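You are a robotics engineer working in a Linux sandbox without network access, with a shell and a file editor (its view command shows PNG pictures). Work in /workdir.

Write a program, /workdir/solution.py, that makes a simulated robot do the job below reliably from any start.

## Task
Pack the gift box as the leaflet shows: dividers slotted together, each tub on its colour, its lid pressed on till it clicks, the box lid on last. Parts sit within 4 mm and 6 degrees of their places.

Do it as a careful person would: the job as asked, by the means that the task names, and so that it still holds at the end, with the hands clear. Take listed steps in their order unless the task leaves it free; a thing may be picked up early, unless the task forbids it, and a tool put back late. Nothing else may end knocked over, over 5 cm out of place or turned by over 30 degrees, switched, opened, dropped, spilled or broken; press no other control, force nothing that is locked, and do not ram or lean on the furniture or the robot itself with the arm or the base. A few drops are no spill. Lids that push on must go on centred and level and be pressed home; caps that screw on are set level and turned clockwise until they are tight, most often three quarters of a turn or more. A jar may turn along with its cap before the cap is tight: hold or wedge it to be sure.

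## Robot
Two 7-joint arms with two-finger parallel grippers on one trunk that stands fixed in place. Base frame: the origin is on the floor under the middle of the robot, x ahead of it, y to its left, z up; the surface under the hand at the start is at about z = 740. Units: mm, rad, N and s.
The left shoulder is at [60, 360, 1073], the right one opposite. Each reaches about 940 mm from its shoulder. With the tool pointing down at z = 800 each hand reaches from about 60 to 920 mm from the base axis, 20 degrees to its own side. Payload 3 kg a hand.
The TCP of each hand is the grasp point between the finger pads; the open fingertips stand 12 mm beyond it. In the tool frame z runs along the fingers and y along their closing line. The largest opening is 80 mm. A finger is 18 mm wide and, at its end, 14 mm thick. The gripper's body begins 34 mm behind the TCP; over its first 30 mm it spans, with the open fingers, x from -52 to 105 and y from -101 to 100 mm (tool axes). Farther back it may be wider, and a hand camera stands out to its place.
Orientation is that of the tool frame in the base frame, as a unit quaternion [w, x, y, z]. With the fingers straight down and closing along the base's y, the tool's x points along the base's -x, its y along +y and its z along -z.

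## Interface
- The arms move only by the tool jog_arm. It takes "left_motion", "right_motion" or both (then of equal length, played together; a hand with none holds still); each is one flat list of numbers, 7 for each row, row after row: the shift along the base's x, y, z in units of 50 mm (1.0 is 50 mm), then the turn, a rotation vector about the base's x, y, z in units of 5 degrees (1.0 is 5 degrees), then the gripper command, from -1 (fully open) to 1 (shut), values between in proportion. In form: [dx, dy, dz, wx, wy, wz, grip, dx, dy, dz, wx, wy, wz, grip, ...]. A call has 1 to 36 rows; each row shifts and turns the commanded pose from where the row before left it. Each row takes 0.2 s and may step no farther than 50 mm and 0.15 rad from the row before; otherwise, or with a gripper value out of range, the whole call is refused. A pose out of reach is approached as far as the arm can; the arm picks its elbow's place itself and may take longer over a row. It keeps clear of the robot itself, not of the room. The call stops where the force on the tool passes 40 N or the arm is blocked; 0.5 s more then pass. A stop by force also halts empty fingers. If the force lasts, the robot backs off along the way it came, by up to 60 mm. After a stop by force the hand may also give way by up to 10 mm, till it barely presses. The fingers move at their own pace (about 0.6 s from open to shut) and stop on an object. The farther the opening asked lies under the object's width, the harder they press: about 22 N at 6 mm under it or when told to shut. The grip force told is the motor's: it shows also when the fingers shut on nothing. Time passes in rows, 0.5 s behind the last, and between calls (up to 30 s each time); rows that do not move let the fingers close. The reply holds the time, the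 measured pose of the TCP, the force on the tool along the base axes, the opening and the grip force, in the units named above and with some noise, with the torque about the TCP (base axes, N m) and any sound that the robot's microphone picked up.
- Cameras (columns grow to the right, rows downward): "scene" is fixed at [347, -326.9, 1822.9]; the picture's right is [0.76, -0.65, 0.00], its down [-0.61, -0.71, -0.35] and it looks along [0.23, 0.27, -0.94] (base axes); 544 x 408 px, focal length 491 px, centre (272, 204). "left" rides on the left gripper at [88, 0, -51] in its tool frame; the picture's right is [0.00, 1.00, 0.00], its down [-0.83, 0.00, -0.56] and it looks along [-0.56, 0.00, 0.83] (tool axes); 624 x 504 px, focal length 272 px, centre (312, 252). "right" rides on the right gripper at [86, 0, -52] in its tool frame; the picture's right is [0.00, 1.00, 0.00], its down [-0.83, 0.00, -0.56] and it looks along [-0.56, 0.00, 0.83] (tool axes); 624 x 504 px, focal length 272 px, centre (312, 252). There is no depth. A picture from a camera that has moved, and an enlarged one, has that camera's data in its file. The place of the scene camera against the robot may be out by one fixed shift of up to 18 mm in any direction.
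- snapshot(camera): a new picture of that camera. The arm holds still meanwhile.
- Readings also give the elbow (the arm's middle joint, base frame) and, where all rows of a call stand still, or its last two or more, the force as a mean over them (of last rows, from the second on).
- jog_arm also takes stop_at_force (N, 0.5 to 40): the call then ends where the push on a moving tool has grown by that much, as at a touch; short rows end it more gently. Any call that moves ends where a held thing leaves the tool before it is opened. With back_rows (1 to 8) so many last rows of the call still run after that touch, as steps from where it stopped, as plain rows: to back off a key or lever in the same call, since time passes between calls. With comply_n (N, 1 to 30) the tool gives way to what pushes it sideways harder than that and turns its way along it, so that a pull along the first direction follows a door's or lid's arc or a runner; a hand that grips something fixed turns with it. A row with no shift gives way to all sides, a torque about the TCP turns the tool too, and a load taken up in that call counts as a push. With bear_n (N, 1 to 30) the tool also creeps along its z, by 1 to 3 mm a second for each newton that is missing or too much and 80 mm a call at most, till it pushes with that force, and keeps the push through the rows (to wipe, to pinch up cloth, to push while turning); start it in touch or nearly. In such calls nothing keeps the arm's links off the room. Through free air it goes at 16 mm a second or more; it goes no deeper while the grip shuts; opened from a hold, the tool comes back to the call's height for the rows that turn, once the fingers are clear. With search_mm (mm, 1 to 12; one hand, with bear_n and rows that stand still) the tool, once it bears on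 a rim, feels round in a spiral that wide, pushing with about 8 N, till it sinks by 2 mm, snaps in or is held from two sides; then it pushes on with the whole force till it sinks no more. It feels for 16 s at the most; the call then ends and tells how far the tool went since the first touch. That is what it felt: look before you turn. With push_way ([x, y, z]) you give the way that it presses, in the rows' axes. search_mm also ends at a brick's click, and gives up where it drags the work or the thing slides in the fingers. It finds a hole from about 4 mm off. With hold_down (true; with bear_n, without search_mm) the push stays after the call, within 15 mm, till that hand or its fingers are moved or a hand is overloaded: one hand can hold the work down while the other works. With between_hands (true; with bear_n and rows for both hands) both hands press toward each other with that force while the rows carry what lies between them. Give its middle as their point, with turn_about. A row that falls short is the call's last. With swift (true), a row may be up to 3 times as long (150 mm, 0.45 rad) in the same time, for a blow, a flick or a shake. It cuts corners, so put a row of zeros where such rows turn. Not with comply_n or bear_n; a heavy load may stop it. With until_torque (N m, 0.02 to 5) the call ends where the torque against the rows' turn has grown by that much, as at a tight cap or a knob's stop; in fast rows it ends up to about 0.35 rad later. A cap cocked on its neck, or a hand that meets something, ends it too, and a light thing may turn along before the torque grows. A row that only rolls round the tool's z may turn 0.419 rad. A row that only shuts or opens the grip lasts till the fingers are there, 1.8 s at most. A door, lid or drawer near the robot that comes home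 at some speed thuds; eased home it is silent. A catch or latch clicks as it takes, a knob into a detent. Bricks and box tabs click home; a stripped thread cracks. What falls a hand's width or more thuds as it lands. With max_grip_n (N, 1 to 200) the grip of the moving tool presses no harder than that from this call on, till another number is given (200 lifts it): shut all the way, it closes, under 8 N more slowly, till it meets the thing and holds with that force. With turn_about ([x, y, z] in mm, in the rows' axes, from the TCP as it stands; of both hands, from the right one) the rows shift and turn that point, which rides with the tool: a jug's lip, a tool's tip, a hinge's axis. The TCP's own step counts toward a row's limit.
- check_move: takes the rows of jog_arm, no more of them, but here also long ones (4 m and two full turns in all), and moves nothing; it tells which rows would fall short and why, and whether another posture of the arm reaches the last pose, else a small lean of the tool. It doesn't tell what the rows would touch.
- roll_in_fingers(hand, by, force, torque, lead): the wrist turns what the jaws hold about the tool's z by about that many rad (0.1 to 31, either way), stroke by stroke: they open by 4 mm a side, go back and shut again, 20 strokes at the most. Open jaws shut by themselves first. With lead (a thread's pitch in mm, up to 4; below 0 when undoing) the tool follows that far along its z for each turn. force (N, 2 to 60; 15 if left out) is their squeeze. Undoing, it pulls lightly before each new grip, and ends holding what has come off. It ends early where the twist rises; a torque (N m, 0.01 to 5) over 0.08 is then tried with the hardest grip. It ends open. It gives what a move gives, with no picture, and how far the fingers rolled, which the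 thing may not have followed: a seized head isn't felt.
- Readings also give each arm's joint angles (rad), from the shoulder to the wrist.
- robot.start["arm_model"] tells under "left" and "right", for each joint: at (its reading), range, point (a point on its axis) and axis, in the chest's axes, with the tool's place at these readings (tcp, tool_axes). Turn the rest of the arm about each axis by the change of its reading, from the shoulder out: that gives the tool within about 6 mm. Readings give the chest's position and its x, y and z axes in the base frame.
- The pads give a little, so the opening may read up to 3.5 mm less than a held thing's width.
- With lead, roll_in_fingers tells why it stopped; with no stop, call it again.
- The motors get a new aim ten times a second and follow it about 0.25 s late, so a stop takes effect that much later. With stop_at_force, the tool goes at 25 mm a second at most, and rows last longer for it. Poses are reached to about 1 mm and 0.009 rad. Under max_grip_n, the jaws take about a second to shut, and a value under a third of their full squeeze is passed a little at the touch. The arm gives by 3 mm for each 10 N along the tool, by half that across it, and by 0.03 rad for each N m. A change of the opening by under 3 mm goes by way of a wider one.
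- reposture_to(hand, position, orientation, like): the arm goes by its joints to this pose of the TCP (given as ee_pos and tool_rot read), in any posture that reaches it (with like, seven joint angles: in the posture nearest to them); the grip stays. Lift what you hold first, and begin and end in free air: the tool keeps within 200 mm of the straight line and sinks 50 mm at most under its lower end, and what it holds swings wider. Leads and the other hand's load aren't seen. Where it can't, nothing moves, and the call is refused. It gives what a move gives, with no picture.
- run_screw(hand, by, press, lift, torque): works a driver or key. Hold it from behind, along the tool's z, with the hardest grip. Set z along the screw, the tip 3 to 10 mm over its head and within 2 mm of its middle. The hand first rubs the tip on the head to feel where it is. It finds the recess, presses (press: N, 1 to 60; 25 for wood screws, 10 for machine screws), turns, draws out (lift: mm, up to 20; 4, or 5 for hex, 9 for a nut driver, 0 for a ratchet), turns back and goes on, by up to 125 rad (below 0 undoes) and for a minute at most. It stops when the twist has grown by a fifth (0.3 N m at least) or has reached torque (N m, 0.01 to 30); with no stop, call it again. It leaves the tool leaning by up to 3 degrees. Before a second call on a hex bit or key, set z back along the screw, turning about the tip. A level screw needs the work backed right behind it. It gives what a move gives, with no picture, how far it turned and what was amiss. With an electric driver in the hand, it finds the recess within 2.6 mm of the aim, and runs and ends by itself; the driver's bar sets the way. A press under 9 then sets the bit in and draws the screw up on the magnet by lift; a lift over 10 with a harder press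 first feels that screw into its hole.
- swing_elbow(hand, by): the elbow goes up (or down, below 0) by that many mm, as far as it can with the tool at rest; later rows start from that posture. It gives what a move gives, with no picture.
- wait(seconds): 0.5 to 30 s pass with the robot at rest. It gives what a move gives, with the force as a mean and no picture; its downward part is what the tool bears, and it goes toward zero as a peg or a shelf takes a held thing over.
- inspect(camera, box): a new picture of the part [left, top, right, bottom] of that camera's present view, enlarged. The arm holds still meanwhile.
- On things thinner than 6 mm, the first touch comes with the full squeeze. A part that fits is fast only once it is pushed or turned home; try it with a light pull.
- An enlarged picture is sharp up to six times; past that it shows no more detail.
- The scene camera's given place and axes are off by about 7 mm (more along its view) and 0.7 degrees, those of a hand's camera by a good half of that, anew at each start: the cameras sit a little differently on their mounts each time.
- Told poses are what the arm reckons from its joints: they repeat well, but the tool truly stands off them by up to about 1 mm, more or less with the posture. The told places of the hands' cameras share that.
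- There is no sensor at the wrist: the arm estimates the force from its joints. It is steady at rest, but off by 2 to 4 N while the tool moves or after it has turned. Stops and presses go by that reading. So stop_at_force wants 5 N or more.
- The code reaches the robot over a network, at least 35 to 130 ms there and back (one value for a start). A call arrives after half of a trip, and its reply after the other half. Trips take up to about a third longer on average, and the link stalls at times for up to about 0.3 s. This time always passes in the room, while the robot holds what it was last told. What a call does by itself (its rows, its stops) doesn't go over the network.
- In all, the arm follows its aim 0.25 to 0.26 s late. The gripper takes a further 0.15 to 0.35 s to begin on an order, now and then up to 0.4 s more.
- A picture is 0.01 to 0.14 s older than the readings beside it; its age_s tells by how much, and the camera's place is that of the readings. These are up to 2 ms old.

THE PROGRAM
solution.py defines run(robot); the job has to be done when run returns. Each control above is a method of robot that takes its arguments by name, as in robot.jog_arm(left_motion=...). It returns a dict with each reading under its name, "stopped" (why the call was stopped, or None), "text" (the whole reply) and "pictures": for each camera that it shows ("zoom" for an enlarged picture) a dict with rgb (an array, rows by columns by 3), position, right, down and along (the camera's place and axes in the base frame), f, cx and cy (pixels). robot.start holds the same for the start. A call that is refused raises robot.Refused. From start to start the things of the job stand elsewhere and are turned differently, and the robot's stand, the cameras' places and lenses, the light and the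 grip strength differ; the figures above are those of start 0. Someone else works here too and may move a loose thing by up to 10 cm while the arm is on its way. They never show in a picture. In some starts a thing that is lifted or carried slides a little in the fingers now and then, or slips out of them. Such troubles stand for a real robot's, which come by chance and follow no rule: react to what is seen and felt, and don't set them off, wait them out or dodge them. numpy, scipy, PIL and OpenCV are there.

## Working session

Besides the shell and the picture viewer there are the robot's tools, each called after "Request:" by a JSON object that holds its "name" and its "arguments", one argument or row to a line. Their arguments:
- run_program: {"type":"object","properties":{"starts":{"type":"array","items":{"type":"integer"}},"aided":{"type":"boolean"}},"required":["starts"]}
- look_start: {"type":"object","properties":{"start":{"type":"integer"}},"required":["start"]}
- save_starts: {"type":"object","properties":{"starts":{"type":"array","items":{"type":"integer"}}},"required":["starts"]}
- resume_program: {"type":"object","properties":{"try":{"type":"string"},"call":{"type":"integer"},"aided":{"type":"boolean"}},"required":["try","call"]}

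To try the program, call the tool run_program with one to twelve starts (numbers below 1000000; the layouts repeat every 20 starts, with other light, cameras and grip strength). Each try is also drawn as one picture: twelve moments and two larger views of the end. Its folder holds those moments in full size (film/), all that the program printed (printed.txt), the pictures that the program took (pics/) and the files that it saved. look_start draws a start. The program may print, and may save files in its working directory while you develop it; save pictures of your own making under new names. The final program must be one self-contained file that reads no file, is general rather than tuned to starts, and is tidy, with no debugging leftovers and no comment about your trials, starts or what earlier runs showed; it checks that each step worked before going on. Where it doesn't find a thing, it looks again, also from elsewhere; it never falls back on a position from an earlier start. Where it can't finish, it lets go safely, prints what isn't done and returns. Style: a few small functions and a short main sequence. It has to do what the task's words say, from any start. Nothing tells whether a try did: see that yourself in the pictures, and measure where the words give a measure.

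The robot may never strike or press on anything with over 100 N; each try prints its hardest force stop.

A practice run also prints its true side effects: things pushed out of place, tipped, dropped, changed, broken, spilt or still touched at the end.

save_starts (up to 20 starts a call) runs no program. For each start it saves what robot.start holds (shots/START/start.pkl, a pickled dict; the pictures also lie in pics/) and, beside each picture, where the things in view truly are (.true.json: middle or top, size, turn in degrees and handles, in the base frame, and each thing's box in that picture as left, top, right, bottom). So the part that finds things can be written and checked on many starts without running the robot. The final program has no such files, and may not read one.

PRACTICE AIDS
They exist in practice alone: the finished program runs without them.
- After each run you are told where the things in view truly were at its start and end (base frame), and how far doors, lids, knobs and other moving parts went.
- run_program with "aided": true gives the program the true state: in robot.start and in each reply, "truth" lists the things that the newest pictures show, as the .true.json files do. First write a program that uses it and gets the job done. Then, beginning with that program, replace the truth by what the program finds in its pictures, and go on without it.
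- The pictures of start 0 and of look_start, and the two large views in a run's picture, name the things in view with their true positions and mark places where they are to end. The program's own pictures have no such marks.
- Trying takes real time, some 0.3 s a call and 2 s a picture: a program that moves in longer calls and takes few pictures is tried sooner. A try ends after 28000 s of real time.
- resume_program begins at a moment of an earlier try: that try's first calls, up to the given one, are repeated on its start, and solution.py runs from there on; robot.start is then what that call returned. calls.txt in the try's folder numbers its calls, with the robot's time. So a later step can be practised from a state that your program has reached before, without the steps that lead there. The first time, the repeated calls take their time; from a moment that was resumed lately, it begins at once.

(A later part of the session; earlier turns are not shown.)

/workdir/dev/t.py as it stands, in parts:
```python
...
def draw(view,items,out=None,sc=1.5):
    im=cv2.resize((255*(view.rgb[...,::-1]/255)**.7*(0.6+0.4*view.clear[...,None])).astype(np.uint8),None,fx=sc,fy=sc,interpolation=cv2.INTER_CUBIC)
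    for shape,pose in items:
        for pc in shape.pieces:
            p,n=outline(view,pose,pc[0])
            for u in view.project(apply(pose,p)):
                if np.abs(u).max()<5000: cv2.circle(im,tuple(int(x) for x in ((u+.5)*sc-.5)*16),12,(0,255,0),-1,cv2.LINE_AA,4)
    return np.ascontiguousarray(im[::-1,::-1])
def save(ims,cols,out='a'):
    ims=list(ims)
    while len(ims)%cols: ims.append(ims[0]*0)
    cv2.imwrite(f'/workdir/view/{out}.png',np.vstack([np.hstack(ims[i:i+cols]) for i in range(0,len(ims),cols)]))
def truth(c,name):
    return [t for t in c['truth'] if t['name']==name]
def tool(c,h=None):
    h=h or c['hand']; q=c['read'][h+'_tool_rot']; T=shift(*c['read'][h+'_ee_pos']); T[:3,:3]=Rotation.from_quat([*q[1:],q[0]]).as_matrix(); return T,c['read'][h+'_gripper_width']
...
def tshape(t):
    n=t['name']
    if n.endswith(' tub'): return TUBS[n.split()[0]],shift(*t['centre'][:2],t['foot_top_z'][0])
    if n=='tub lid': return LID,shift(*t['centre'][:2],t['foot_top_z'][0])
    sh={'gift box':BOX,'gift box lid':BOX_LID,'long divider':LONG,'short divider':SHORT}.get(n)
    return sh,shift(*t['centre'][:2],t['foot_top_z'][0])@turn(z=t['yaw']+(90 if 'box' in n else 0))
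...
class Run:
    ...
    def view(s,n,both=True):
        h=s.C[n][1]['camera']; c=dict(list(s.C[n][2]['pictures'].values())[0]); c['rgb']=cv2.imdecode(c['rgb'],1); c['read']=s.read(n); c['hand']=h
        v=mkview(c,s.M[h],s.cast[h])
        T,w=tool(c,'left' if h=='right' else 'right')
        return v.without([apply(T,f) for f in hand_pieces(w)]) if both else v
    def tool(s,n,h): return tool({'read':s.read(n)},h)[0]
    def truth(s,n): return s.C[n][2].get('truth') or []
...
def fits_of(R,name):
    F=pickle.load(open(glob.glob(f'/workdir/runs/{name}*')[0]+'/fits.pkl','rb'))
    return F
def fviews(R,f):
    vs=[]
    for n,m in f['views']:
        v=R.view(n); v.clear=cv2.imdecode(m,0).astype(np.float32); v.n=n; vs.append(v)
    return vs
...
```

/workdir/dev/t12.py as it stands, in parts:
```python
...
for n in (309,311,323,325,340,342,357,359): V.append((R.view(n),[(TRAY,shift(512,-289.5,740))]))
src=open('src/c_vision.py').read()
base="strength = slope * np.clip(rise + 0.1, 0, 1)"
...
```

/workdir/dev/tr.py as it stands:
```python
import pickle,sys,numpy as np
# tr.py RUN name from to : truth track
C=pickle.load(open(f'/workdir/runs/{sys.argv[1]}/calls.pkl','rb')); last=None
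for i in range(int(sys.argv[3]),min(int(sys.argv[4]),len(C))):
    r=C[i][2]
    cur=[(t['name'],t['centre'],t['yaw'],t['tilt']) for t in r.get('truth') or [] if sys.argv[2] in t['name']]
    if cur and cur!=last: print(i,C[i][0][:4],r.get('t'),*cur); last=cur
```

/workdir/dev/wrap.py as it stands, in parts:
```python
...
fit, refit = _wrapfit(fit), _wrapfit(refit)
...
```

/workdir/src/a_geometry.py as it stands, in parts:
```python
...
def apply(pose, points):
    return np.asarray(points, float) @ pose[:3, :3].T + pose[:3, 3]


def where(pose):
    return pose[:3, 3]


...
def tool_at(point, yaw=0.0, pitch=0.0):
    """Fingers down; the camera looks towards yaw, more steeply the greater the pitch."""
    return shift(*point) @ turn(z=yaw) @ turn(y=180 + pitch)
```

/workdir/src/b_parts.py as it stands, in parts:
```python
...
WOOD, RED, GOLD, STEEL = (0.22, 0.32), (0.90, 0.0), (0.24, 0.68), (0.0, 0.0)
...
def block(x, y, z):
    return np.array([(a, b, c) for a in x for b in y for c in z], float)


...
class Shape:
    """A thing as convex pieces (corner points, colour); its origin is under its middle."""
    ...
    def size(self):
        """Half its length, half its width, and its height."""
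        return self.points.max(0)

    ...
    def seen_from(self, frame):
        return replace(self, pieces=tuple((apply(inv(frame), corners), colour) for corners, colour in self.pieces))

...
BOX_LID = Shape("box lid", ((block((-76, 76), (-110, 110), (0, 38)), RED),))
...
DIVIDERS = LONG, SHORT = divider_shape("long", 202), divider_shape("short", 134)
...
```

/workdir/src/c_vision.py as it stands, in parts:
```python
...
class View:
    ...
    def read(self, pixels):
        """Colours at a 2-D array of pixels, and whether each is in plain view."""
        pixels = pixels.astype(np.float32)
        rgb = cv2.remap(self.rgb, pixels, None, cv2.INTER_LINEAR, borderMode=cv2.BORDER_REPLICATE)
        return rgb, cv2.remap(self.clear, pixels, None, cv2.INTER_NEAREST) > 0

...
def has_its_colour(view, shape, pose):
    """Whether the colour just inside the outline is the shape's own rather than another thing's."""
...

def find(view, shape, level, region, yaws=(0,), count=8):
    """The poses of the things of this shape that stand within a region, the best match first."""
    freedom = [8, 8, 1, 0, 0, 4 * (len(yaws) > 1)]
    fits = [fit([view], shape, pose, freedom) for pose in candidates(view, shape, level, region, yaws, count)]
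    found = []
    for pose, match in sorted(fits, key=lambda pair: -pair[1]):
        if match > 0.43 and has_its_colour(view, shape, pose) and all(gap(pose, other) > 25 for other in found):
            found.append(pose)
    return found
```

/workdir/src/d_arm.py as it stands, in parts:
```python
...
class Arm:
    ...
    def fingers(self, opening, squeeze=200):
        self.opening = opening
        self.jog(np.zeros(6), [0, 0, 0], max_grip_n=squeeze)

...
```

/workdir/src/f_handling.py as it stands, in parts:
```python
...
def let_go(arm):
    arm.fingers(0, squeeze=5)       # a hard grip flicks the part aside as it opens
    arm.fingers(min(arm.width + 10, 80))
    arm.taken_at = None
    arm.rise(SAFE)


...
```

```bash
cd /workdir; cat > solution.py <<'EOF'
import numpy as np
def run(robot):
    S={'r':robot.start}
    def tub():
        return np.array([t['centre'] for t in S['r']['truth'] if 'almond' in t['name']][0][:2])
    def jog(d,op,n=1,w=0,**k):
        rows=[]
        for i in range(n): rows+=[d[0]/50/n,d[1]/50/n,d[2]/50/n,0,0,w/5/n,1-op/40]
        S['r']=robot.jog_arm(right_motion=rows,**k); return S['r']
    Z=(0,0,0)
    def trial(name,sq,ease,ops):
        out=[]
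        for k in range(3):
            jog(Z,0,3,max_grip_n=sq); jog(Z,0,3,max_grip_n=sq); a=tub(); w=S['r']['right_gripper_width']
            if ease: jog(Z,0,3,max_grip_n=ease)
            o=[]
            for op in ops:
                jog(Z,op,3,max_grip_n=200 if op>0 else ease); o.append((tub()-a).astype(int).tolist())
            out.append(o)
        print(name,w,out)
    trial('base',200,5,[63.6])
    trial('small',200,5,[57.5,63.6])
    trial('sq12',12,5,[63.6])
    trial('sq12 noease',12,0,[63.6])
    trial('sq18',18,5,[63.6])
    trial('ease2',200,2,[63.6])
    trial('wide',200,5,[72])
    trial('base',200,5,[63.6])
    for a in (4,4,4):
        jog(Z,63.6,2,w=a); trial('yaw',200,5,[63.6])
EOF
```

```text
(no output)
```

Request:
{"name": "resume_program", "arguments": {
  "try": "017_start18",
  "call": 273,
  "aided": true
}}

```text
start 18: the program ran to its end; ended at 686 s after 135 calls; force stops 0; side effects: none; picture: runs/018_start18/film.png
truly, at the start (base frame, mm): gift box middle [628.0, -70.0, 755.0], turned -90.0 degrees; long divider middle [768.0, 207.0, 761.0], turned -85.0 degrees; short divider middle [734.0, 204.0, 761.0], turned -85.0 degrees; short divider middle [700.0, 201.0, 761.0], turned -85.0 degrees; cashew tub middle [495.0, 220.0, 765.0], turned 128.0 degrees; almond tub middle [489.0, -25.0, 761.0], turned -127.0 degrees; pistachio tub middle [598.0, 201.0, 765.0], turned -44.0 degrees; raisin tub middle [514.0, 110.0, 765.0], turned -27.0 degrees; date tub middle [587.0, 361.0, 761.0], turned -59.0 degrees; walnut tub middle [499.0, 358.0, 761.0], turned -162.0 degrees; gift box lid middle [763.0, -385.0, 767.0], turned -84.0 degrees; tub lid middle [603.0, -264.0, 750.0], turned 90.0 degrees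; tub lid middle [603.0, -340.0, 750.0], turned 90.0 degrees; tub lid middle [603.0, -416.0, 750.0], turned 90.0 degrees; tub lid middle [523.0, -264.0, 750.0], turned 90.0 degrees; tub lid middle [530.0, -351.0, 750.0], turned -74.0 degrees
truly, at the end (base frame, mm): gift box middle [629.0, -69.0, 755.0], turned -90.0 degrees; long divider middle [630.0, -68.0, 757.0], turned -90.0 degrees; short divider middle [630.0, -35.0, 757.0], turned 0.0 degrees; short divider middle [629.0, -103.0, 757.0], turned 0.0 degrees; cashew tub middle [664.0, -1.0, 765.0], turned 128.0 degrees; almond tub middle [663.0, -68.0, 765.0], turned -125.0 degrees; pistachio tub middle [664.0, -136.0, 765.0], turned -44.0 degrees; raisin tub middle [596.0, -1.0, 765.0], turned -27.0 degrees; date tub middle [594.0, -69.0, 765.0], turned -59.0 degrees; walnut tub middle [597.0, -136.0, 765.0], turned -163.0 degrees; gift box lid middle [763.0, -385.0, 767.0], turned -84.0 degrees; tub lid middle [603.0, -264.0, 750.0], turned 90.0 degrees; tub lid middle [597.0, -136.0, 784.0], turned 100.0 degrees; tub lid middle [603.0, -416.0, 750.0], turned 90.0 degrees; tub lid middle [523.0, -264.0, 750.0], turned 90.0 degrees; tub lid middle [664.0, -136.0, 784.0], turned -74.0 degrees
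base 52.9 [[[-4, 4]], [[0, 0]], [[0, 0]]]
small 53.1 [[[1, -1], [1, -1]], [[0, 0], [0, 0]], [[0, 0], [0, 0]]]
sq12 53.3 [[[0, 0]], [[0, 0]], [[0, 0]]]
sq12 noease 53.3 [[[0, 0]], [[0, 0]], [[0, 0]]]
sq18 53.3 [[[0, 0]], [[0, 0]], [[0, 0]]]
ease2 53.1 [[[0, 0]], [[0, 0]], [[0, 0]]]
wide 53.1 [[[0, 0]], [[0, 0]], [[0, 0]]]
base 53.1 [[[0, 0]], [[0, 0]], [[0, 0]]]
yaw 53.1 [[[0, 0]], [[0, 0]], [[0, 0]]]
yaw 52.9 [[[0, 0]], [[0, 0]], [[0, 0]]]
yaw 52.8 [[[0, 0]], [[0, 0]], [[0, 0]]]
```

```bash
cd /workdir; cat > solution.py <<'EOF'
import numpy as np
def run(robot):
    S={'r':robot.start}; home=np.array(robot.start['right_ee_pos'])
    def tub():
        return np.array([t['centre'] for t in S['r']['truth'] if 'almond' in t['name']][0][:2])
    def jog(d,op,n=1,w=0,z=0,**k):
        rows=[]
        for i in range(n): rows+=[d[0]/50/n,d[1]/50/n,d[2]/50/n,0,0,w/5/n,1-op/40]
        rows+=[0,0,0,0,0,0,1-op/40]*z
        S['r']=robot.jog_arm(right_motion=rows,**k); return S['r']
    Z=(0,0,0)
    def trial(name,sq,ease,ops,lift=25,touch=True,back=0):
        out=[]
        for k in range(3):
            jog(Z,0,3,max_grip_n=sq); w=S['r']['right_gripper_width']
            d=home+[0,0,lift]-S['r']['right_ee_pos']
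            jog(d,0,3,z=1)
            if touch: jog((0,0,-lift-4),0,12,z=1,stop_at_force=7)
            else: jog((0,0,-lift),0,6,z=1)
            if back: jog((0,0,back),0,1,z=1)
            a=tub()
            if ease: jog(Z,0,3,max_grip_n=ease)
            o=[]
            for op in ops:
                jog(Z,op,3,max_grip_n=200 if op>0 else ease); o.append((tub()-a).astype(int).tolist())
            out.append(o)
        print(name,w,out,S['r']['right_ee_pos'],S['r']['right_contact_force'])
    a=tub()
    jog(Z,0,3,max_grip_n=5); print(tub()-a)
    jog(Z,57.5,3,max_grip_n=200); print(tub()-a,S['r']['right_gripper_width'])
    jog(Z,63.6,3,max_grip_n=200); print(tub()-a)
    trial('base',200,5,[63.6])
    trial('small',200,5,[57.5,63.6])
    trial('sq12',12,5,[63.6])
    trial('sq18',18,5,[63.6])
    trial('notouch',200,5,[63.6],touch=False)
    trial('base',200,5,[63.6])
EOF
```

```text
(no output)
```

Request:
{"name": "resume_program", "arguments": {
  "try": "017_start18",
  "call": 273,
  "aided": true
}}

```text
start 18: the program ran to its end; ended at 662 s after 96 calls; force stops 0; side effects: none; picture: runs/019_start18/film.png
truly, at the start (base frame, mm): gift box middle [628.0, -70.0, 755.0], turned -90.0 degrees; long divider middle [768.0, 207.0, 761.0], turned -85.0 degrees; short divider middle [734.0, 204.0, 761.0], turned -85.0 degrees; short divider middle [700.0, 201.0, 761.0], turned -85.0 degrees; cashew tub middle [495.0, 220.0, 765.0], turned 128.0 degrees; almond tub middle [489.0, -25.0, 761.0], turned -127.0 degrees; pistachio tub middle [598.0, 201.0, 765.0], turned -44.0 degrees; raisin tub middle [514.0, 110.0, 765.0], turned -27.0 degrees; date tub middle [587.0, 361.0, 761.0], turned -59.0 degrees; walnut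 tub middle [499.0, 358.0, 761.0], turned -162.0 degrees; gift box lid middle [763.0, -385.0, 767.0], turned -84.0 degrees; tub lid middle [603.0, -264.0, 750.0], turned 90.0 degrees; tub lid middle [603.0, -340.0, 750.0], turned 90.0 degrees; tub lid middle [603.0, -416.0, 750.0], turned 90.0 degrees; tub lid middle [523.0, -264.0, 750.0], turned 90.0 degrees; tub lid middle [530.0, -351.0, 750.0], turned -74.0 degrees
truly, at the end (base frame, mm): gift box middle [629.0, -68.0, 755.0], turned -90.0 degrees; long divider middle [630.0, -68.0, 757.0], turned -90.0 degrees; short divider middle [630.0, -35.0, 757.0], turned 0.0 degrees; short divider middle [629.0, -103.0, 757.0], turned 0.0 degrees; cashew tub middle [664.0, -1.0, 765.0], turned 128.0 degrees; almond tub middle [662.0, -65.0, 765.0], turned -122.0 degrees; pistachio tub middle [664.0, -136.0, 765.0], turned -44.0 degrees; raisin tub middle [596.0, -1.0, 765.0], turned -27.0 degrees; date tub middle [594.0, -69.0, 765.0], turned -59.0 degrees; walnut tub middle [597.0, -136.0, 765.0], turned -163.0 degrees; gift box lid middle [763.0, -385.0, 767.0], turned -84.0 degrees; tub lid middle [603.0, -264.0, 750.0], turned 90.0 degrees; tub lid middle [597.0, -136.0, 784.0], turned 100.0 degrees; tub lid middle [603.0, -416.0, 750.0], turned 90.0 degrees; tub lid middle [523.0, -264.0, 750.0], turned 90.0 degrees; tub lid middle [664.0, -136.0, 784.0], turned -73.0 degrees
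[0. 0.]
[0. 0.] 57.5
[0. 0.]
base 52.9 [[[0, 0]], [[0, 0]], [[0, 0]]] [662.5, -71.1, 792.7] [0.1, 1.8, 1.2]
small 52.9 [[[0, 0], [0, 0]], [[0, 0], [0, 0]], [[-1, 2], [-1, 2]]] [663.1, -70.7, 792.6] [1.0, 0.7, 1.9]
sq12 53.3 [[[-3, 3]], [[-4, 3]], [[-3, 3]]] [662.5, -70.7, 792.7] [0.5, -2.9, 2.2]
sq18 53.2 [[[-3, 3]], [[-4, 4]], [[-4, 3]]] [662.7, -70.7, 792.5] [0.4, -0.9, 1.3]
notouch 52.8 [[[-3, 4]], [[-3, 3]], [[-4, 3]]] [662.3, -71.0, 792.7] [0.1, 0.8, 2.0]
base 52.6 [[[-3, 3]], [[-3, 2]], [[-3, 3]]] [662.5, -71.1, 792.5] [-1.6, -0.1, 1.8]
```

```bash
cd /workdir; python - <<'EOF'
s=open('solution.py').read()
s=s[:s.index("    a=tub()\n    jog(Z,0,3,max_grip_n=5)")]+"""
    jog(Z,63.6,3,max_grip_n=200)
    trial('sq12',12,5,[63.6])
    trial('56.5 noease',200,0,[56.5,63.6])
    trial('base noease',200,0,[63.6])
    trial('56.5 ease',200,5,[56.7,63.6])
    trial('base',200,5,[63.6])
    trial('54 noease',200,0,[54.5,63.6])
    trial('50 noease',200,0,[52,56.5,63.6])
    trial('base',200,5,[63.6])
    jog(Z,63.6,2,w=8)
    trial('yaw8',200,5,[63.6])
    jog(Z,63.6,2,w=8)
    trial('yaw16',200,5,[63.6])
"""
open('solution.py','w').write(s)
EOF
```

```text
(no output)
```

Request:
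{"name": "resume_program", "arguments": {
  "try": "017_start18",
  "call": 273,
  "aided": true
}}

```text
start 18: the program ran to its end; ended at 778 s after 156 calls; force stops 0; side effects: none; picture: runs/020_start18/film.png
truly, at the start (base frame, mm): gift box middle [628.0, -70.0, 755.0], turned -90.0 degrees; long divider middle [768.0, 207.0, 761.0], turned -85.0 degrees; short divider middle [734.0, 204.0, 761.0], turned -85.0 degrees; short divider middle [700.0, 201.0, 761.0], turned -85.0 degrees; cashew tub middle [495.0, 220.0, 765.0], turned 128.0 degrees; almond tub middle [489.0, -25.0, 761.0], turned -127.0 degrees; pistachio tub middle [598.0, 201.0, 765.0], turned -44.0 degrees; raisin tub middle [514.0, 110.0, 765.0], turned -27.0 degrees; date tub middle [587.0, 361.0, 761.0], turned -59.0 degrees; walnut tub middle [499.0, 358.0, 761.0], turned -162.0 degrees; gift box lid middle [763.0, -385.0, 767.0], turned -84.0 degrees; tub lid middle [603.0, -264.0, 750.0], turned 90.0 degrees; tub lid middle [603.0, -340.0, 750.0], turned 90.0 degrees; tub lid middle [603.0, -416.0, 750.0], turned 90.0 degrees; tub lid middle [523.0, -264.0, 750.0], turned 90.0 degrees; tub lid middle [530.0, -351.0, 750.0], turned -74.0 degrees
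truly, at the end (base frame, mm): gift box middle [630.0, -68.0, 755.0], turned -90.0 degrees; long divider middle [630.0, -68.0, 757.0], turned -90.0 degrees; short divider middle [630.0, -34.0, 757.0], turned 0.0 degrees; short divider middle [629.0, -102.0, 757.0], turned 0.0 degrees; cashew tub middle [664.0, 0.0, 765.0], turned 128.0 degrees; almond tub middle [664.0, -63.0, 765.0], turned -119.0 degrees; pistachio tub middle [664.0, -136.0, 765.0], turned -44.0 degrees; raisin tub middle [596.0, -1.0, 765.0], turned -27.0 degrees; date tub middle [594.0, -69.0, 765.0], turned -59.0 degrees; walnut tub middle [597.0, -136.0, 765.0], turned -163.0 degrees; gift box lid middle [763.0, -385.0, 767.0], turned -84.0 degrees; tub lid middle [603.0, -264.0, 750.0], turned 90.0 degrees; tub lid middle [597.0, -136.0, 784.0], turned 100.0 degrees; tub lid middle [603.0, -416.0, 750.0], turned 90.0 degrees; tub lid middle [523.0, -264.0, 750.0], turned 90.0 degrees; tub lid middle [664.0, -136.0, 784.0], turned -73.0 degrees
sq12 53.3 [[[0, 1]], [[-4, 4]], [[-3, 3]]] [662.6, -70.9, 792.7] [2.2, -0.7, 0.0]
56.5 noease 52.9 [[[-1, 1], [-1, 1]], [[-1, 2], [-1, 2]], [[0, 1], [0, 1]]] [662.7, -71.0, 792.6] [-0.4, 0.8, -1.1]
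base noease 52.8 [[[-5, 4]], [[-3, 4]], [[-3, 4]]] [662.7, -70.8, 792.4] [0.6, -1.3, 0.7]
56.5 ease 52.8 [[[0, 0], [0, 0]], [[1, 0], [1, 0]], [[0, 0], [0, 0]]] [662.9, -70.6, 792.5] [2.6, 0.6, 1.4]
base 52.5 [[[-3, 3]], [[-3, 4]], [[-3, 3]]] [662.7, -70.7, 792.9] [-1.9, 1.9, 2.6]
54 noease 52.5 [[[0, 0], [0, 0]], [[0, 0], [0, 0]], [[0, 0], [-1, 0]]] [663.0, -70.4, 792.8] [-1.1, 0.6, 1.9]
50 noease 52.5 [[[0, 0], [-1, 0], [-1, 0]], [[0, 0], [1, -1], [1, -1]], [[0, 0], [0, 0], [0, 0]]] [662.3, -71.2, 792.5] [-0.4, 0.2, 0.4]
base 52.5 [[[0, 0]], [[-1, -1]], [[0, 0]]] [662.6, -71.2, 792.6] [-0.5, -2.5, -0.8]
yaw8 53.1 [[[-3, 3]], [[-3, 3]], [[-3, 3]]] [662.9, -70.4, 792.5] [0.0, 1.1, 1.0]
yaw16 52.8 [[[0, 0]], [[0, 0]], [[-2, 1]]] [662.5, -70.9, 789.1] [-0.7, 0.4, -0.6]
```

```bash
cd /workdir; cp -r src src_v3; python - <<'EOF'
def sub(f,a,b):
    s=open('src/'+f).read(); assert s.count(a)==1,(f,a,s.count(a)); open('src/'+f,'w').write(s.replace(a,b))
sub('f_handling.py','''    arm.fingers(0, squeeze=5)       # a hard grip flicks the part aside as it opens
    arm.fingers(min(arm.width + 10, 80))
''','''    """Opens by stages, for a part may cling to a finger that leaves it at once."""
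    arm.fingers(0, squeeze=5)
    for wider in (3, 7):
        arm.fingers(min(arm.width + wider, 80))
''')
sub('c_vision.py','''def find(view, shape''','''def has_its_length(view, shape, pose):
    """Whether the gold of a standing divider ends where this one's should."""
    along = np.linspace(-120, 120, 121)
    colours, seen = view.colours(apply(pose, block(along, (0,), (17,)))[None])
    gold = norm(colours - GOLD, axis=2) < norm(colours - WOOD, axis=2)
    return np.sum(seen & (gold == (np.abs(along) < shape.size[0]))) > 0.9 * np.sum(seen)


def is_it(view, shape, pose, match):
    """Whether a fitted outline truly belongs to a thing of this shape."""
    if shape in DIVIDERS:
        return match > 0.3 and has_its_length(view, shape, pose)
    return match > 0.4 and has_its_colour(view, shape, pose)


def find(view, shape''')
EOF
grep -h "fit sight .*divider" runs/01[347]_*/log.txt | sed 's/.*sight \(\w*\).* m=\(\S*\).*/\1 \2/' | sort | awk '{a[$1]=a[$1]" "$2} END{for(k in a)print k,a[k]}' | cut -c1-400; grep -h "fit sight box lid" runs/01[347]_*/log.txt | sed 's/ at .*moved/ /' | cut -c20-100 | head -50
```

```text
short  0.29 0.30 0.33 0.34 0.36 0.36 0.37 0.41 0.43 0.44 0.44 0.44 0.44 0.45 0.45 0.46 0.46 0.46 0.47 0.47 0.48 0.48 0.48 0.48 0.48 0.49 0.49 0.49 0.49 0.50 0.50 0.50 0.50 0.51 0.51 0.51 0.52 0.52 0.53 0.53 0.53 0.53 0.54 0.54 0.55 0.55 0.55 0.55 0.56 0.56 0.56 0.56 0.56 0.56 0.56 0.56 0.56 0.56 0.56 0.56 0.56 0.57 0.57 0.57 0.57 0.57 0.57 0.59 0.60 0.65 0.65 0.69 0.69 0.72 0.76 0.76 0.76 0.76 0.7
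long  0.47 0.50 0.51 0.55 0.55 0.58 0.59 0.60 0.66 0.70 0.72 0.72 0.72 0.73 0.75 0.76 0.76 0.77 0.78 0.78 0.79 0.80 0.80 0.80 0.81 0.81 0.82 0.82 0.82 0.82 0.83 0.84 0.84 0.85 0.85 0.87 0.87 0.88 0.90 0.91 0.92 0.95
id m=0.62  [-0.2 -0.2 -0.2] err [ 0.2 -0.3 -0.1] dyaw 0.4 ttilt 0 0.0s
id m=0.56  [-0.3 -3.  -0.1] err [ 0.5 -1.5  0.1] dyaw 0.6 ttilt 0 0.0s
id m=0.69  [-0.3 -1.1 -0. ] err [ 0.3 -2.1  0.2] dyaw -0.4 ttilt 0 0.0s
id m=0.76  [ 0.9 -0.1 -0.1] err [ 1.1 -0.8 -0. ] dyaw 0.3 ttilt 0 0.0s
id m=0.56  [ 0.3 -1.5 -0.1] err [0.9 0.2 0.2] dyaw -0.1 ttilt 0 0.0s
id m=0.79  [ 0.2 -2.3 -0.2] err [ 0.1 -2.1 -0.1] dyaw 0.0 ttilt 0 0.0s
id m=0.75  [-0.2 -2.5 -0.2] err [-0.4 -1.7  0.2] dyaw -0.1 ttilt 0 0.0s
id m=0.74  [ 0.  -1.7 -0.2] err [ 1.  -2.5  0.1] dyaw -0.2 ttilt 0 0.0s
id m=0.85  [-0.1 -0.8 -0.1] err [ 1.  -2.5  0.2] dyaw 0.5 ttilt 0 0.0s
id m=0.83  [-0.5 -0.6 -0.2] err [ 0.2 -2.6  0.3] dyaw -0.4 ttilt 0 0.0s
id m=0.79  [-0.3 -1.1 -0. ] err [ 0.7 -2.   0.1] dyaw -0.2 ttilt 0 0.0s
id m=0.73  [-0.3 -0.8 -0.2] err [-0.6 -1.9 -0.2] dyaw 0.2 ttilt 0 0.0s
id m=0.70  [ 0.3 -3.6 -0.2] err [-0.1 -3.9  0. ] dyaw 0.9 ttilt 0 0.0s
id m=0.71  [ 1.1  2.2 -0.2] err [ 0.7 -1.6 -0.1] dyaw 0.5 ttilt 0 0.0s
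id m=0.66  [-0.  -2.1 -0.2] err [ 0.7 -1.4  0. ] dyaw -0.1 ttilt 0 0.0s
id m=0.75  [ 0.3 -1.  -0.2] err [ 1.7 -1.5 -0.1] dyaw 0.3 ttilt 0 0.0s
id m=0.57  [-0.2  0.9 -0.2] err [-0.5  0.1  0.1] dyaw -0.0 ttilt 0 0.2s
id m=0.68  [-0.6 -1.5 -0.1] err [ 0.5 -1.9  0. ] dyaw -0.5 ttilt 0 0.0s
id m=0.54  [-1.2 -3.3 -0. ] err [-0.3 -4.1  0.5] dyaw 0.4 ttilt 0 0.1s
id m=0.52  [-0.   3.1 -0. ] err [-0.7 -1.   0.5] dyaw 0.3 ttilt 0 0.1s
id m=0.51  [-0.2 -3.3 -0. ] err [-0.5 -4.3  0.5] dyaw 0.5 ttilt 0 0.1s
id m=0.46  [ 1.4  0.3 -0. ] err [ 0.8 -3.8  0.5] dyaw 0.6 ttilt 0 0.1s
id m=0.53  [-0.7 -2.3 -0.1] err [-0.1 -3.2  0.2] dyaw 0.3 ttilt 0 0.2s
id m=0.55  [-1.1 -1.2 -0.1] err [-0.7 -2.7  0. ] dyaw 0.7 ttilt 0 0.1s
id m=0.48  [ 0.2 -3.  -0.1] err [ 1.3 -2.6  0.3] dyaw -0.3 ttilt 0 0.1s
id m=0.43  [ 0.4  2.5 -0. ] err [ 1.7 -0.1  0.3] dyaw 0.3 ttilt 0 0.2s
id m=0.65  [ 0.7 -1.9 -0.1] err [ 0.4 -1.7  0.1] dyaw -0.1 ttilt 0 0.0s
id m=0.79  [-0.4 -2.  -0.2] err [-0.5 -1.7  0.1] dyaw 0.3 ttilt 0 0.0s
id m=0.76  [ 1.1 -1.7 -0.2] err [ 1.2 -1.7 -0.1] dyaw 0.5 ttilt 0 0.0s
id m=0.48  [-0.6  1.  -0. ] err [-0.1 -0.5  0.3] dyaw -0.2 ttilt 0 0.1s
```

```bash
cd /workdir; cat > dev/t24.py <<'EOF'
LOAD='abc'; exec(open('/workdir/dev/t.py').read())
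ims=[]
for name in ['017_start18','017_start25']:
    R=Run(name); F=[f for f in fits_of(R,name) if f['who']=='sight' and f['shape']=='box lid']
    f=F[0]; v=fviews(R,f)[0]; T=[tshape(t)[1] for t in R.truth(v.n) if t['name']=='gift box lid'][0]
    print(name,v.n,f['m'],where(f['p'])-where(T),where(v.camera)-where(T))
    ims.append(draw(v,[(BOX_LID,T)],sc=1.3))
save(ims,2)
EOF
python dev/t24.py
```

```text
017_start18 398 0.5424745903585322 [-0.31 -4.11  0.05] [ 12.92 -88.52 171.79]
017_start25 312 0.7918663149220853 [-0.54 -1.67 -0.44] [  0.8  -84.57 171.45]
```

View /workdir/view/a.png

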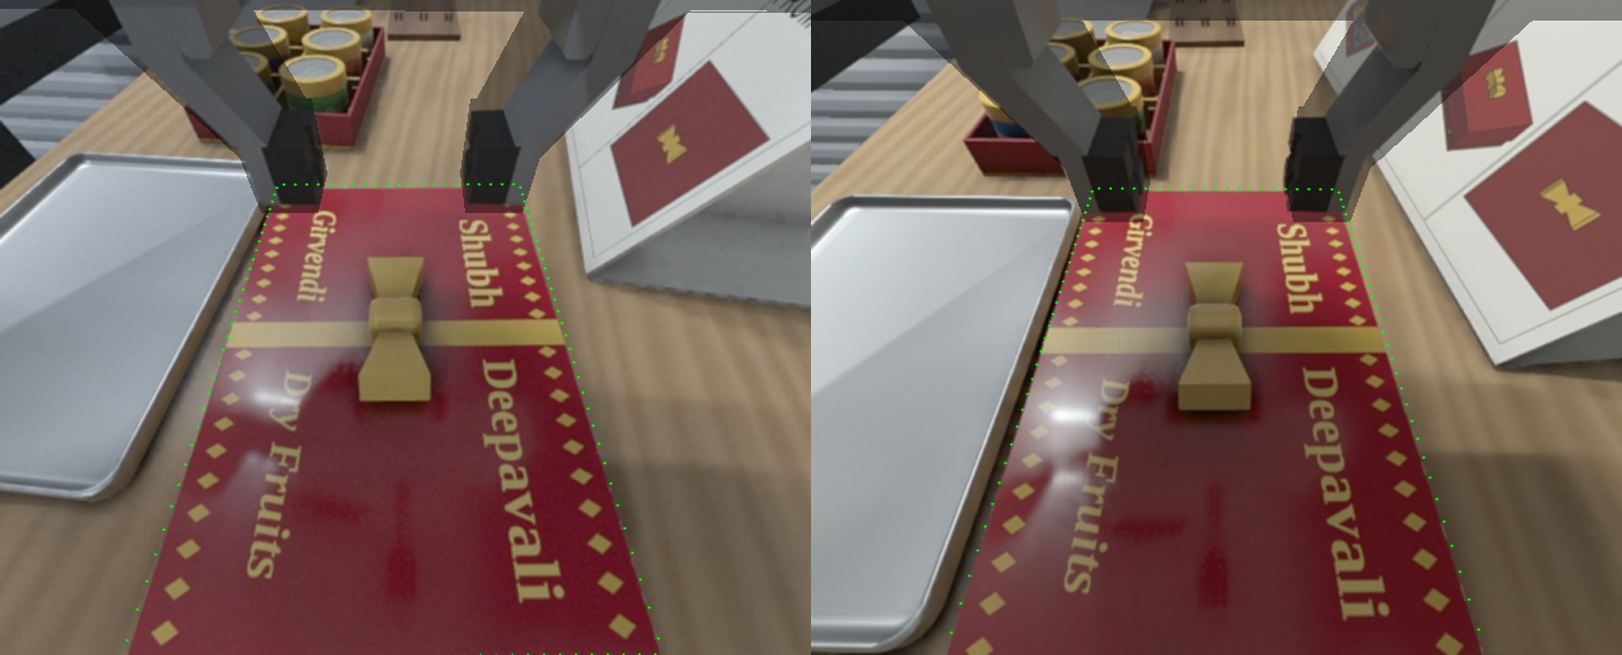

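```bash
cd /workdir; cat > dev/t25.py <<'EOF'
LOAD='abc'; exec(open('/workdir/dev/t.py').read())
import os
cases=[]
for d in sorted(glob.glob('/workdir/runs/017_*')):
    name=d.split('/')[-1]; R=Run(name)
    for f in fits_of(R,name):
        if f['shape']=='box lid' and f['who'] in('sight','as_held','confirm'):
            vs=fviews(R,f); T=[t for t in R.truth(vs[-1].n) if t['name']=='gift box lid']
            if T: cases.append((name,f,vs,T[0],R.tool(vs[0].n,'right')))
print(T[0])
pickle.dump(cases,open('dev/lidcases.pkl','wb')) if 0 else None
def test(label,shape):
    out={}
    for name,f,vs,t,tool_ in cases:
        if f['who']=='as_held':
            fr=tool_at((0,0,52),90); p,m=refit(vs,shape.seen_from(fr),tool_,f['freedom'],12); p=p@inv(fr)
        else: p,m=refit(vs,shape,f['pose'],f['freedom'],*f['doubt'])
        out.setdefault(f['who'],[]).append([*(apply(p,(0,0,27.5))-t['centre']),m])
    print(label)
    for k,v in out.items():
        v=np.array(v); print('   ',k,len(v),'mean',v.mean(0),'sd',v.std(0)[:3],'maxabs',np.abs(v[:,:3]).max(0),'mmin %.2f'%v[:,3].min())
def mk(w,l,h,r=None):
    ps=[(block((-w,w),(-l,l),(0,h)),RED)]
    if r: ps.append((block((-w,w),(-r,r),(h,)),GOLD))
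    return Shape('box lid',tuple(ps))
test('now',mk(76,110,38))
test('75',mk(75.3,109.3,37.7))
for r in (6,7,8): test(f'rib{r}',mk(75.5,109.5,38,r))
EOF
python dev/t25.py
```

```text
{'name': 'gift box lid', 'centre': [671.0, -32.0, 783.0], 'size': [220.0, 152.0, 55.0], 'yaw': -89.0, 'tilt': 0, 'foot_top_z': [755.0, 810.0]}
now
    sight 15 mean [ 0.25 -2.01  0.21  0.57] sd [0.71 1.28 0.21] maxabs [1.7  4.07 0.53] mmin 0.42
    as_held 10 mean [ 0.12 -1.36 -1.27  0.78] sd [0.35 0.91 0.44] maxabs [0.83 2.91 2.08] mmin 0.64
    confirm 10 mean [ 0.09 -1.14 -1.79  0.81] sd [0.5  1.03 0.15] maxabs [0.93 2.93 2.01] mmin 0.74
75
    sight 15 mean [ 0.26 -1.47  0.37  0.76] sd [0.55 0.85 0.14] maxabs [1.33 3.11 0.64] mmin 0.63
    as_held 10 mean [-0.01 -0.41 -0.45  0.79] sd [0.32 0.92 0.38] maxabs [0.62 1.92 1.26] mmin 0.62
    confirm 10 mean [-0.22 -0.81 -0.67  0.77] sd [0.42 1.01 0.25] maxabs [1.15 1.94 1.05] mmin 0.69
rib6
    sight 15 mean [ 0.25 -1.5   0.2   0.59] sd [0.57 0.63 0.12] maxabs [1.39 2.74 0.35] mmin 0.48
    as_held 10 mean [-0.06 -0.82 -0.94  0.66] sd [0.4  0.91 0.32] maxabs [0.76 2.38 1.66] mmin 0.59
    confirm 10 mean [-0.16 -0.81 -1.15  0.7 ] sd [0.47 0.83 0.24] maxabs [0.86 1.82 1.45] mmin 0.65
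rib7
    sight 15 mean [ 0.23 -1.09  0.11  0.77] sd [0.53 0.51 0.12] maxabs [1.39 2.01 0.33] mmin 0.70
    as_held 10 mean [-0.07 -0.42 -0.89  0.75] sd [0.4  0.7  0.35] maxabs [0.79 1.66 1.67] mmin 0.68
    confirm 10 mean [ 0.07 -0.67 -1.22  0.76] sd [0.43 0.7  0.35] maxabs [0.81 1.81 1.99] mmin 0.69
rib8
    sight 15 mean [ 0.23 -0.22  0.23  0.52] sd [0.58 0.65 0.15] maxabs [1.41 1.27 0.58] mmin 0.45
    as_held 10 mean [-0.05 -0.48 -0.9   0.65] sd [0.34 0.98 0.32] maxabs [0.69 2.08 1.55] mmin 0.57
    confirm 10 mean [-0.21 -0.94 -1.28  0.66] sd [0.44 0.98 0.26] maxabs [0.99 1.97 1.63] mmin 0.64
```

```bash
cd /workdir; python - <<'EOF'
s=open('dev/t25.py').read()
s=s[:s.index("test('now'")]+"""
test('a',mk(75.2,109.2,37.5,7))
test('b',mk(75.3,109,37.2,7))
test('c',mk(75,109,37.5,7.1))
test('d',mk(75.2,109.2,37.2))
"""
open('dev/t25.py','w').write(s)
EOF
python dev/t25.py | tail -16
```

```text
a
    sight 15 mean [ 0.02 -1.05  0.43  0.75] sd [0.57 0.57 0.14] maxabs [1.11 2.   0.68] mmin 0.66
    as_held 10 mean [-0.18 -0.48 -0.31  0.75] sd [0.39 0.72 0.28] maxabs [0.82 1.85 0.99] mmin 0.68
    confirm 10 mean [-0.11 -0.7  -0.62  0.72] sd [0.41 0.73 0.45] maxabs [1.   1.82 1.56] mmin 0.67
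b
    sight 15 mean [ 0.   -0.95  0.52  0.74] sd [0.58 0.62 0.18] maxabs [1.14 1.91 0.77] mmin 0.66
    as_held 10 mean [-0.18 -0.4  -0.06  0.75] sd [0.4  0.73 0.27] maxabs [0.81 1.82 0.72] mmin 0.67
    confirm 10 mean [-0.05 -0.69 -0.33  0.72] sd [0.38 0.74 0.46] maxabs [0.9  1.82 1.3 ] mmin 0.66
c
    sight 15 mean [-0.15 -1.07  0.44  0.7 ] sd [0.59 0.66 0.22] maxabs [1.43 2.15 0.76] mmin 0.61
    as_held 10 mean [-0.25 -0.43 -0.27  0.73] sd [0.33 0.79 0.3 ] maxabs [0.84 1.95 0.85] mmin 0.66
    confirm 10 mean [-0.34 -0.7  -0.58  0.68] sd [0.42 0.77 0.51] maxabs [1.06 1.76 1.49] mmin 0.62
d
    sight 15 mean [ 0.1  -1.1   0.42  0.67] sd [0.57 0.81 0.18] maxabs [1.42 2.6  0.71] mmin 0.52
    as_held 10 mean [-0.07 -0.07  0.07  0.79] sd [0.31 0.92 0.35] maxabs [0.66 1.61 0.71] mmin 0.65
    confirm 10 mean [-0.18 -0.57 -0.18  0.71] sd [0.42 1.02 0.37] maxabs [1.   1.94 1.02] mmin 0.67
```

```bash
cd /workdir; grep -c "left the tool" runs/01[347]_*/log.txt | grep -v ":0"; grep -B6 -A1 "left the tool; the comman$" runs/01[34]_*/log.txt | grep -e "pick " -e "left the tool; the comman$" | cut -c1-150; python dev/tr.py 013_start5 divider 0 110 | cut -c1-260 | awk 'NR%1==0' | tail -32 | head -22
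```

```text
runs/013_start5/log.txt:2
runs/014_start19/log.txt:2
runs/017_start10/log.txt:2
runs/017_start18/log.txt:2
runs/017_start27/log.txt:4
runs/013_start5/log.txt-    pick long divider [756.7 268.  747.7] yaw -86 lean 0.0
runs/013_start5/log.txt:  #33 t=64.8 left [669.6, 170.7, 831.0] F [0.3, -1.6, -1.0] w 0.0 {} ft hand): the held thing left the tool; the comman
runs/014_start19/log.txt-    pick pistachio tub [624.1 450.9 739.9] yaw -45 lean 0.0
runs/014_start19/log.txt:  #90 t=174.1 left [624.0, 450.2, 841.5] F [-1.1, -0.2, -1.1] w 0.0 {} ft hand): the held thing left the tool; the comman
0 star 0.0 ('long divider', [759.0, 267.0, 761.0], -86.0, 0) ('short divider', [725.0, 264.0, 761.0], -86.0, 0) ('short divider', [691.0, 262.0, 761.0], -86.0, 0)
32 jog_ 62.6 ('long divider', [759.0, 266.0, 823.0], -86.0, 0) ('short divider', [725.0, 264.0, 761.0], -86.0, 0) ('short divider', [691.0, 262.0, 761.0], -86.0, 0)
33 jog_ 64.8 ('long divider', [746.0, 245.0, 761.0], -86.0, 0) ('short divider', [725.0, 264.0, 761.0], -86.0, 0) ('short divider', [691.0, 262.0, 761.0], -86.0, 0)
43 jog_ 84.3 ('long divider', [746.0, 245.0, 761.0], -86.0, 0) ('short divider', [725.0, 264.0, 761.0], -86.0, 2) ('short divider', [691.0, 262.0, 761.0], -86.0, 0)
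44 jog_ 85.6 ('long divider', [746.0, 245.0, 761.0], -86.0, 0) ('short divider', [725.0, 264.0, 761.0], -86.0, 0) ('short divider', [691.0, 262.0, 761.0], -86.0, 0)
53 jog_ 103.5 ('long divider', [746.0, 245.0, 761.0], -86.0, 0) ('short divider', [724.0, 264.0, 761.0], -86.0, 2) ('short divider', [691.0, 262.0, 761.0], -86.0, 0)
54 jog_ 104.8 ('long divider', [746.0, 245.0, 761.0], -86.0, 0) ('short divider', [725.0, 264.0, 761.0], -86.0, 0) ('short divider', [691.0, 262.0, 761.0], -86.0, 0)
63 jog_ 123.0 ('long divider', [746.0, 245.0, 761.0], -86.0, 0) ('short divider', [724.0, 264.0, 761.0], -86.0, 1) ('short divider', [691.0, 262.0, 761.0], -86.0, 0)
64 jog_ 124.3 ('long divider', [746.0, 245.0, 761.0], -86.0, 0) ('short divider', [725.0, 264.0, 761.0], -86.0, 0) ('short divider', [691.0, 262.0, 761.0], -86.0, 0)
73 jog_ 142.6 ('long divider', [746.0, 245.0, 761.0], -86.0, 0) ('short divider', [724.0, 264.0, 761.0], -86.0, 2) ('short divider', [691.0, 262.0, 761.0], -86.0, 0)
74 jog_ 144.0 ('long divider', [746.0, 245.0, 761.0], -86.0, 0) ('short divider', [725.0, 264.0, 761.0], -86.0, 0) ('short divider', [691.0, 262.0, 761.0], -86.0, 0)
83 jog_ 162.0 ('long divider', [746.0, 245.0, 761.0], -86.0, 0) ('short divider', [725.0, 264.0, 761.0], -86.0, 1) ('short divider', [691.0, 262.0, 761.0], -86.0, 0)
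84 jog_ 163.4 ('long divider', [746.0, 245.0, 761.0], -86.0, 0) ('short divider', [725.0, 265.0, 761.0], -86.0, 0) ('short divider', [691.0, 262.0, 761.0], -86.0, 0)
```

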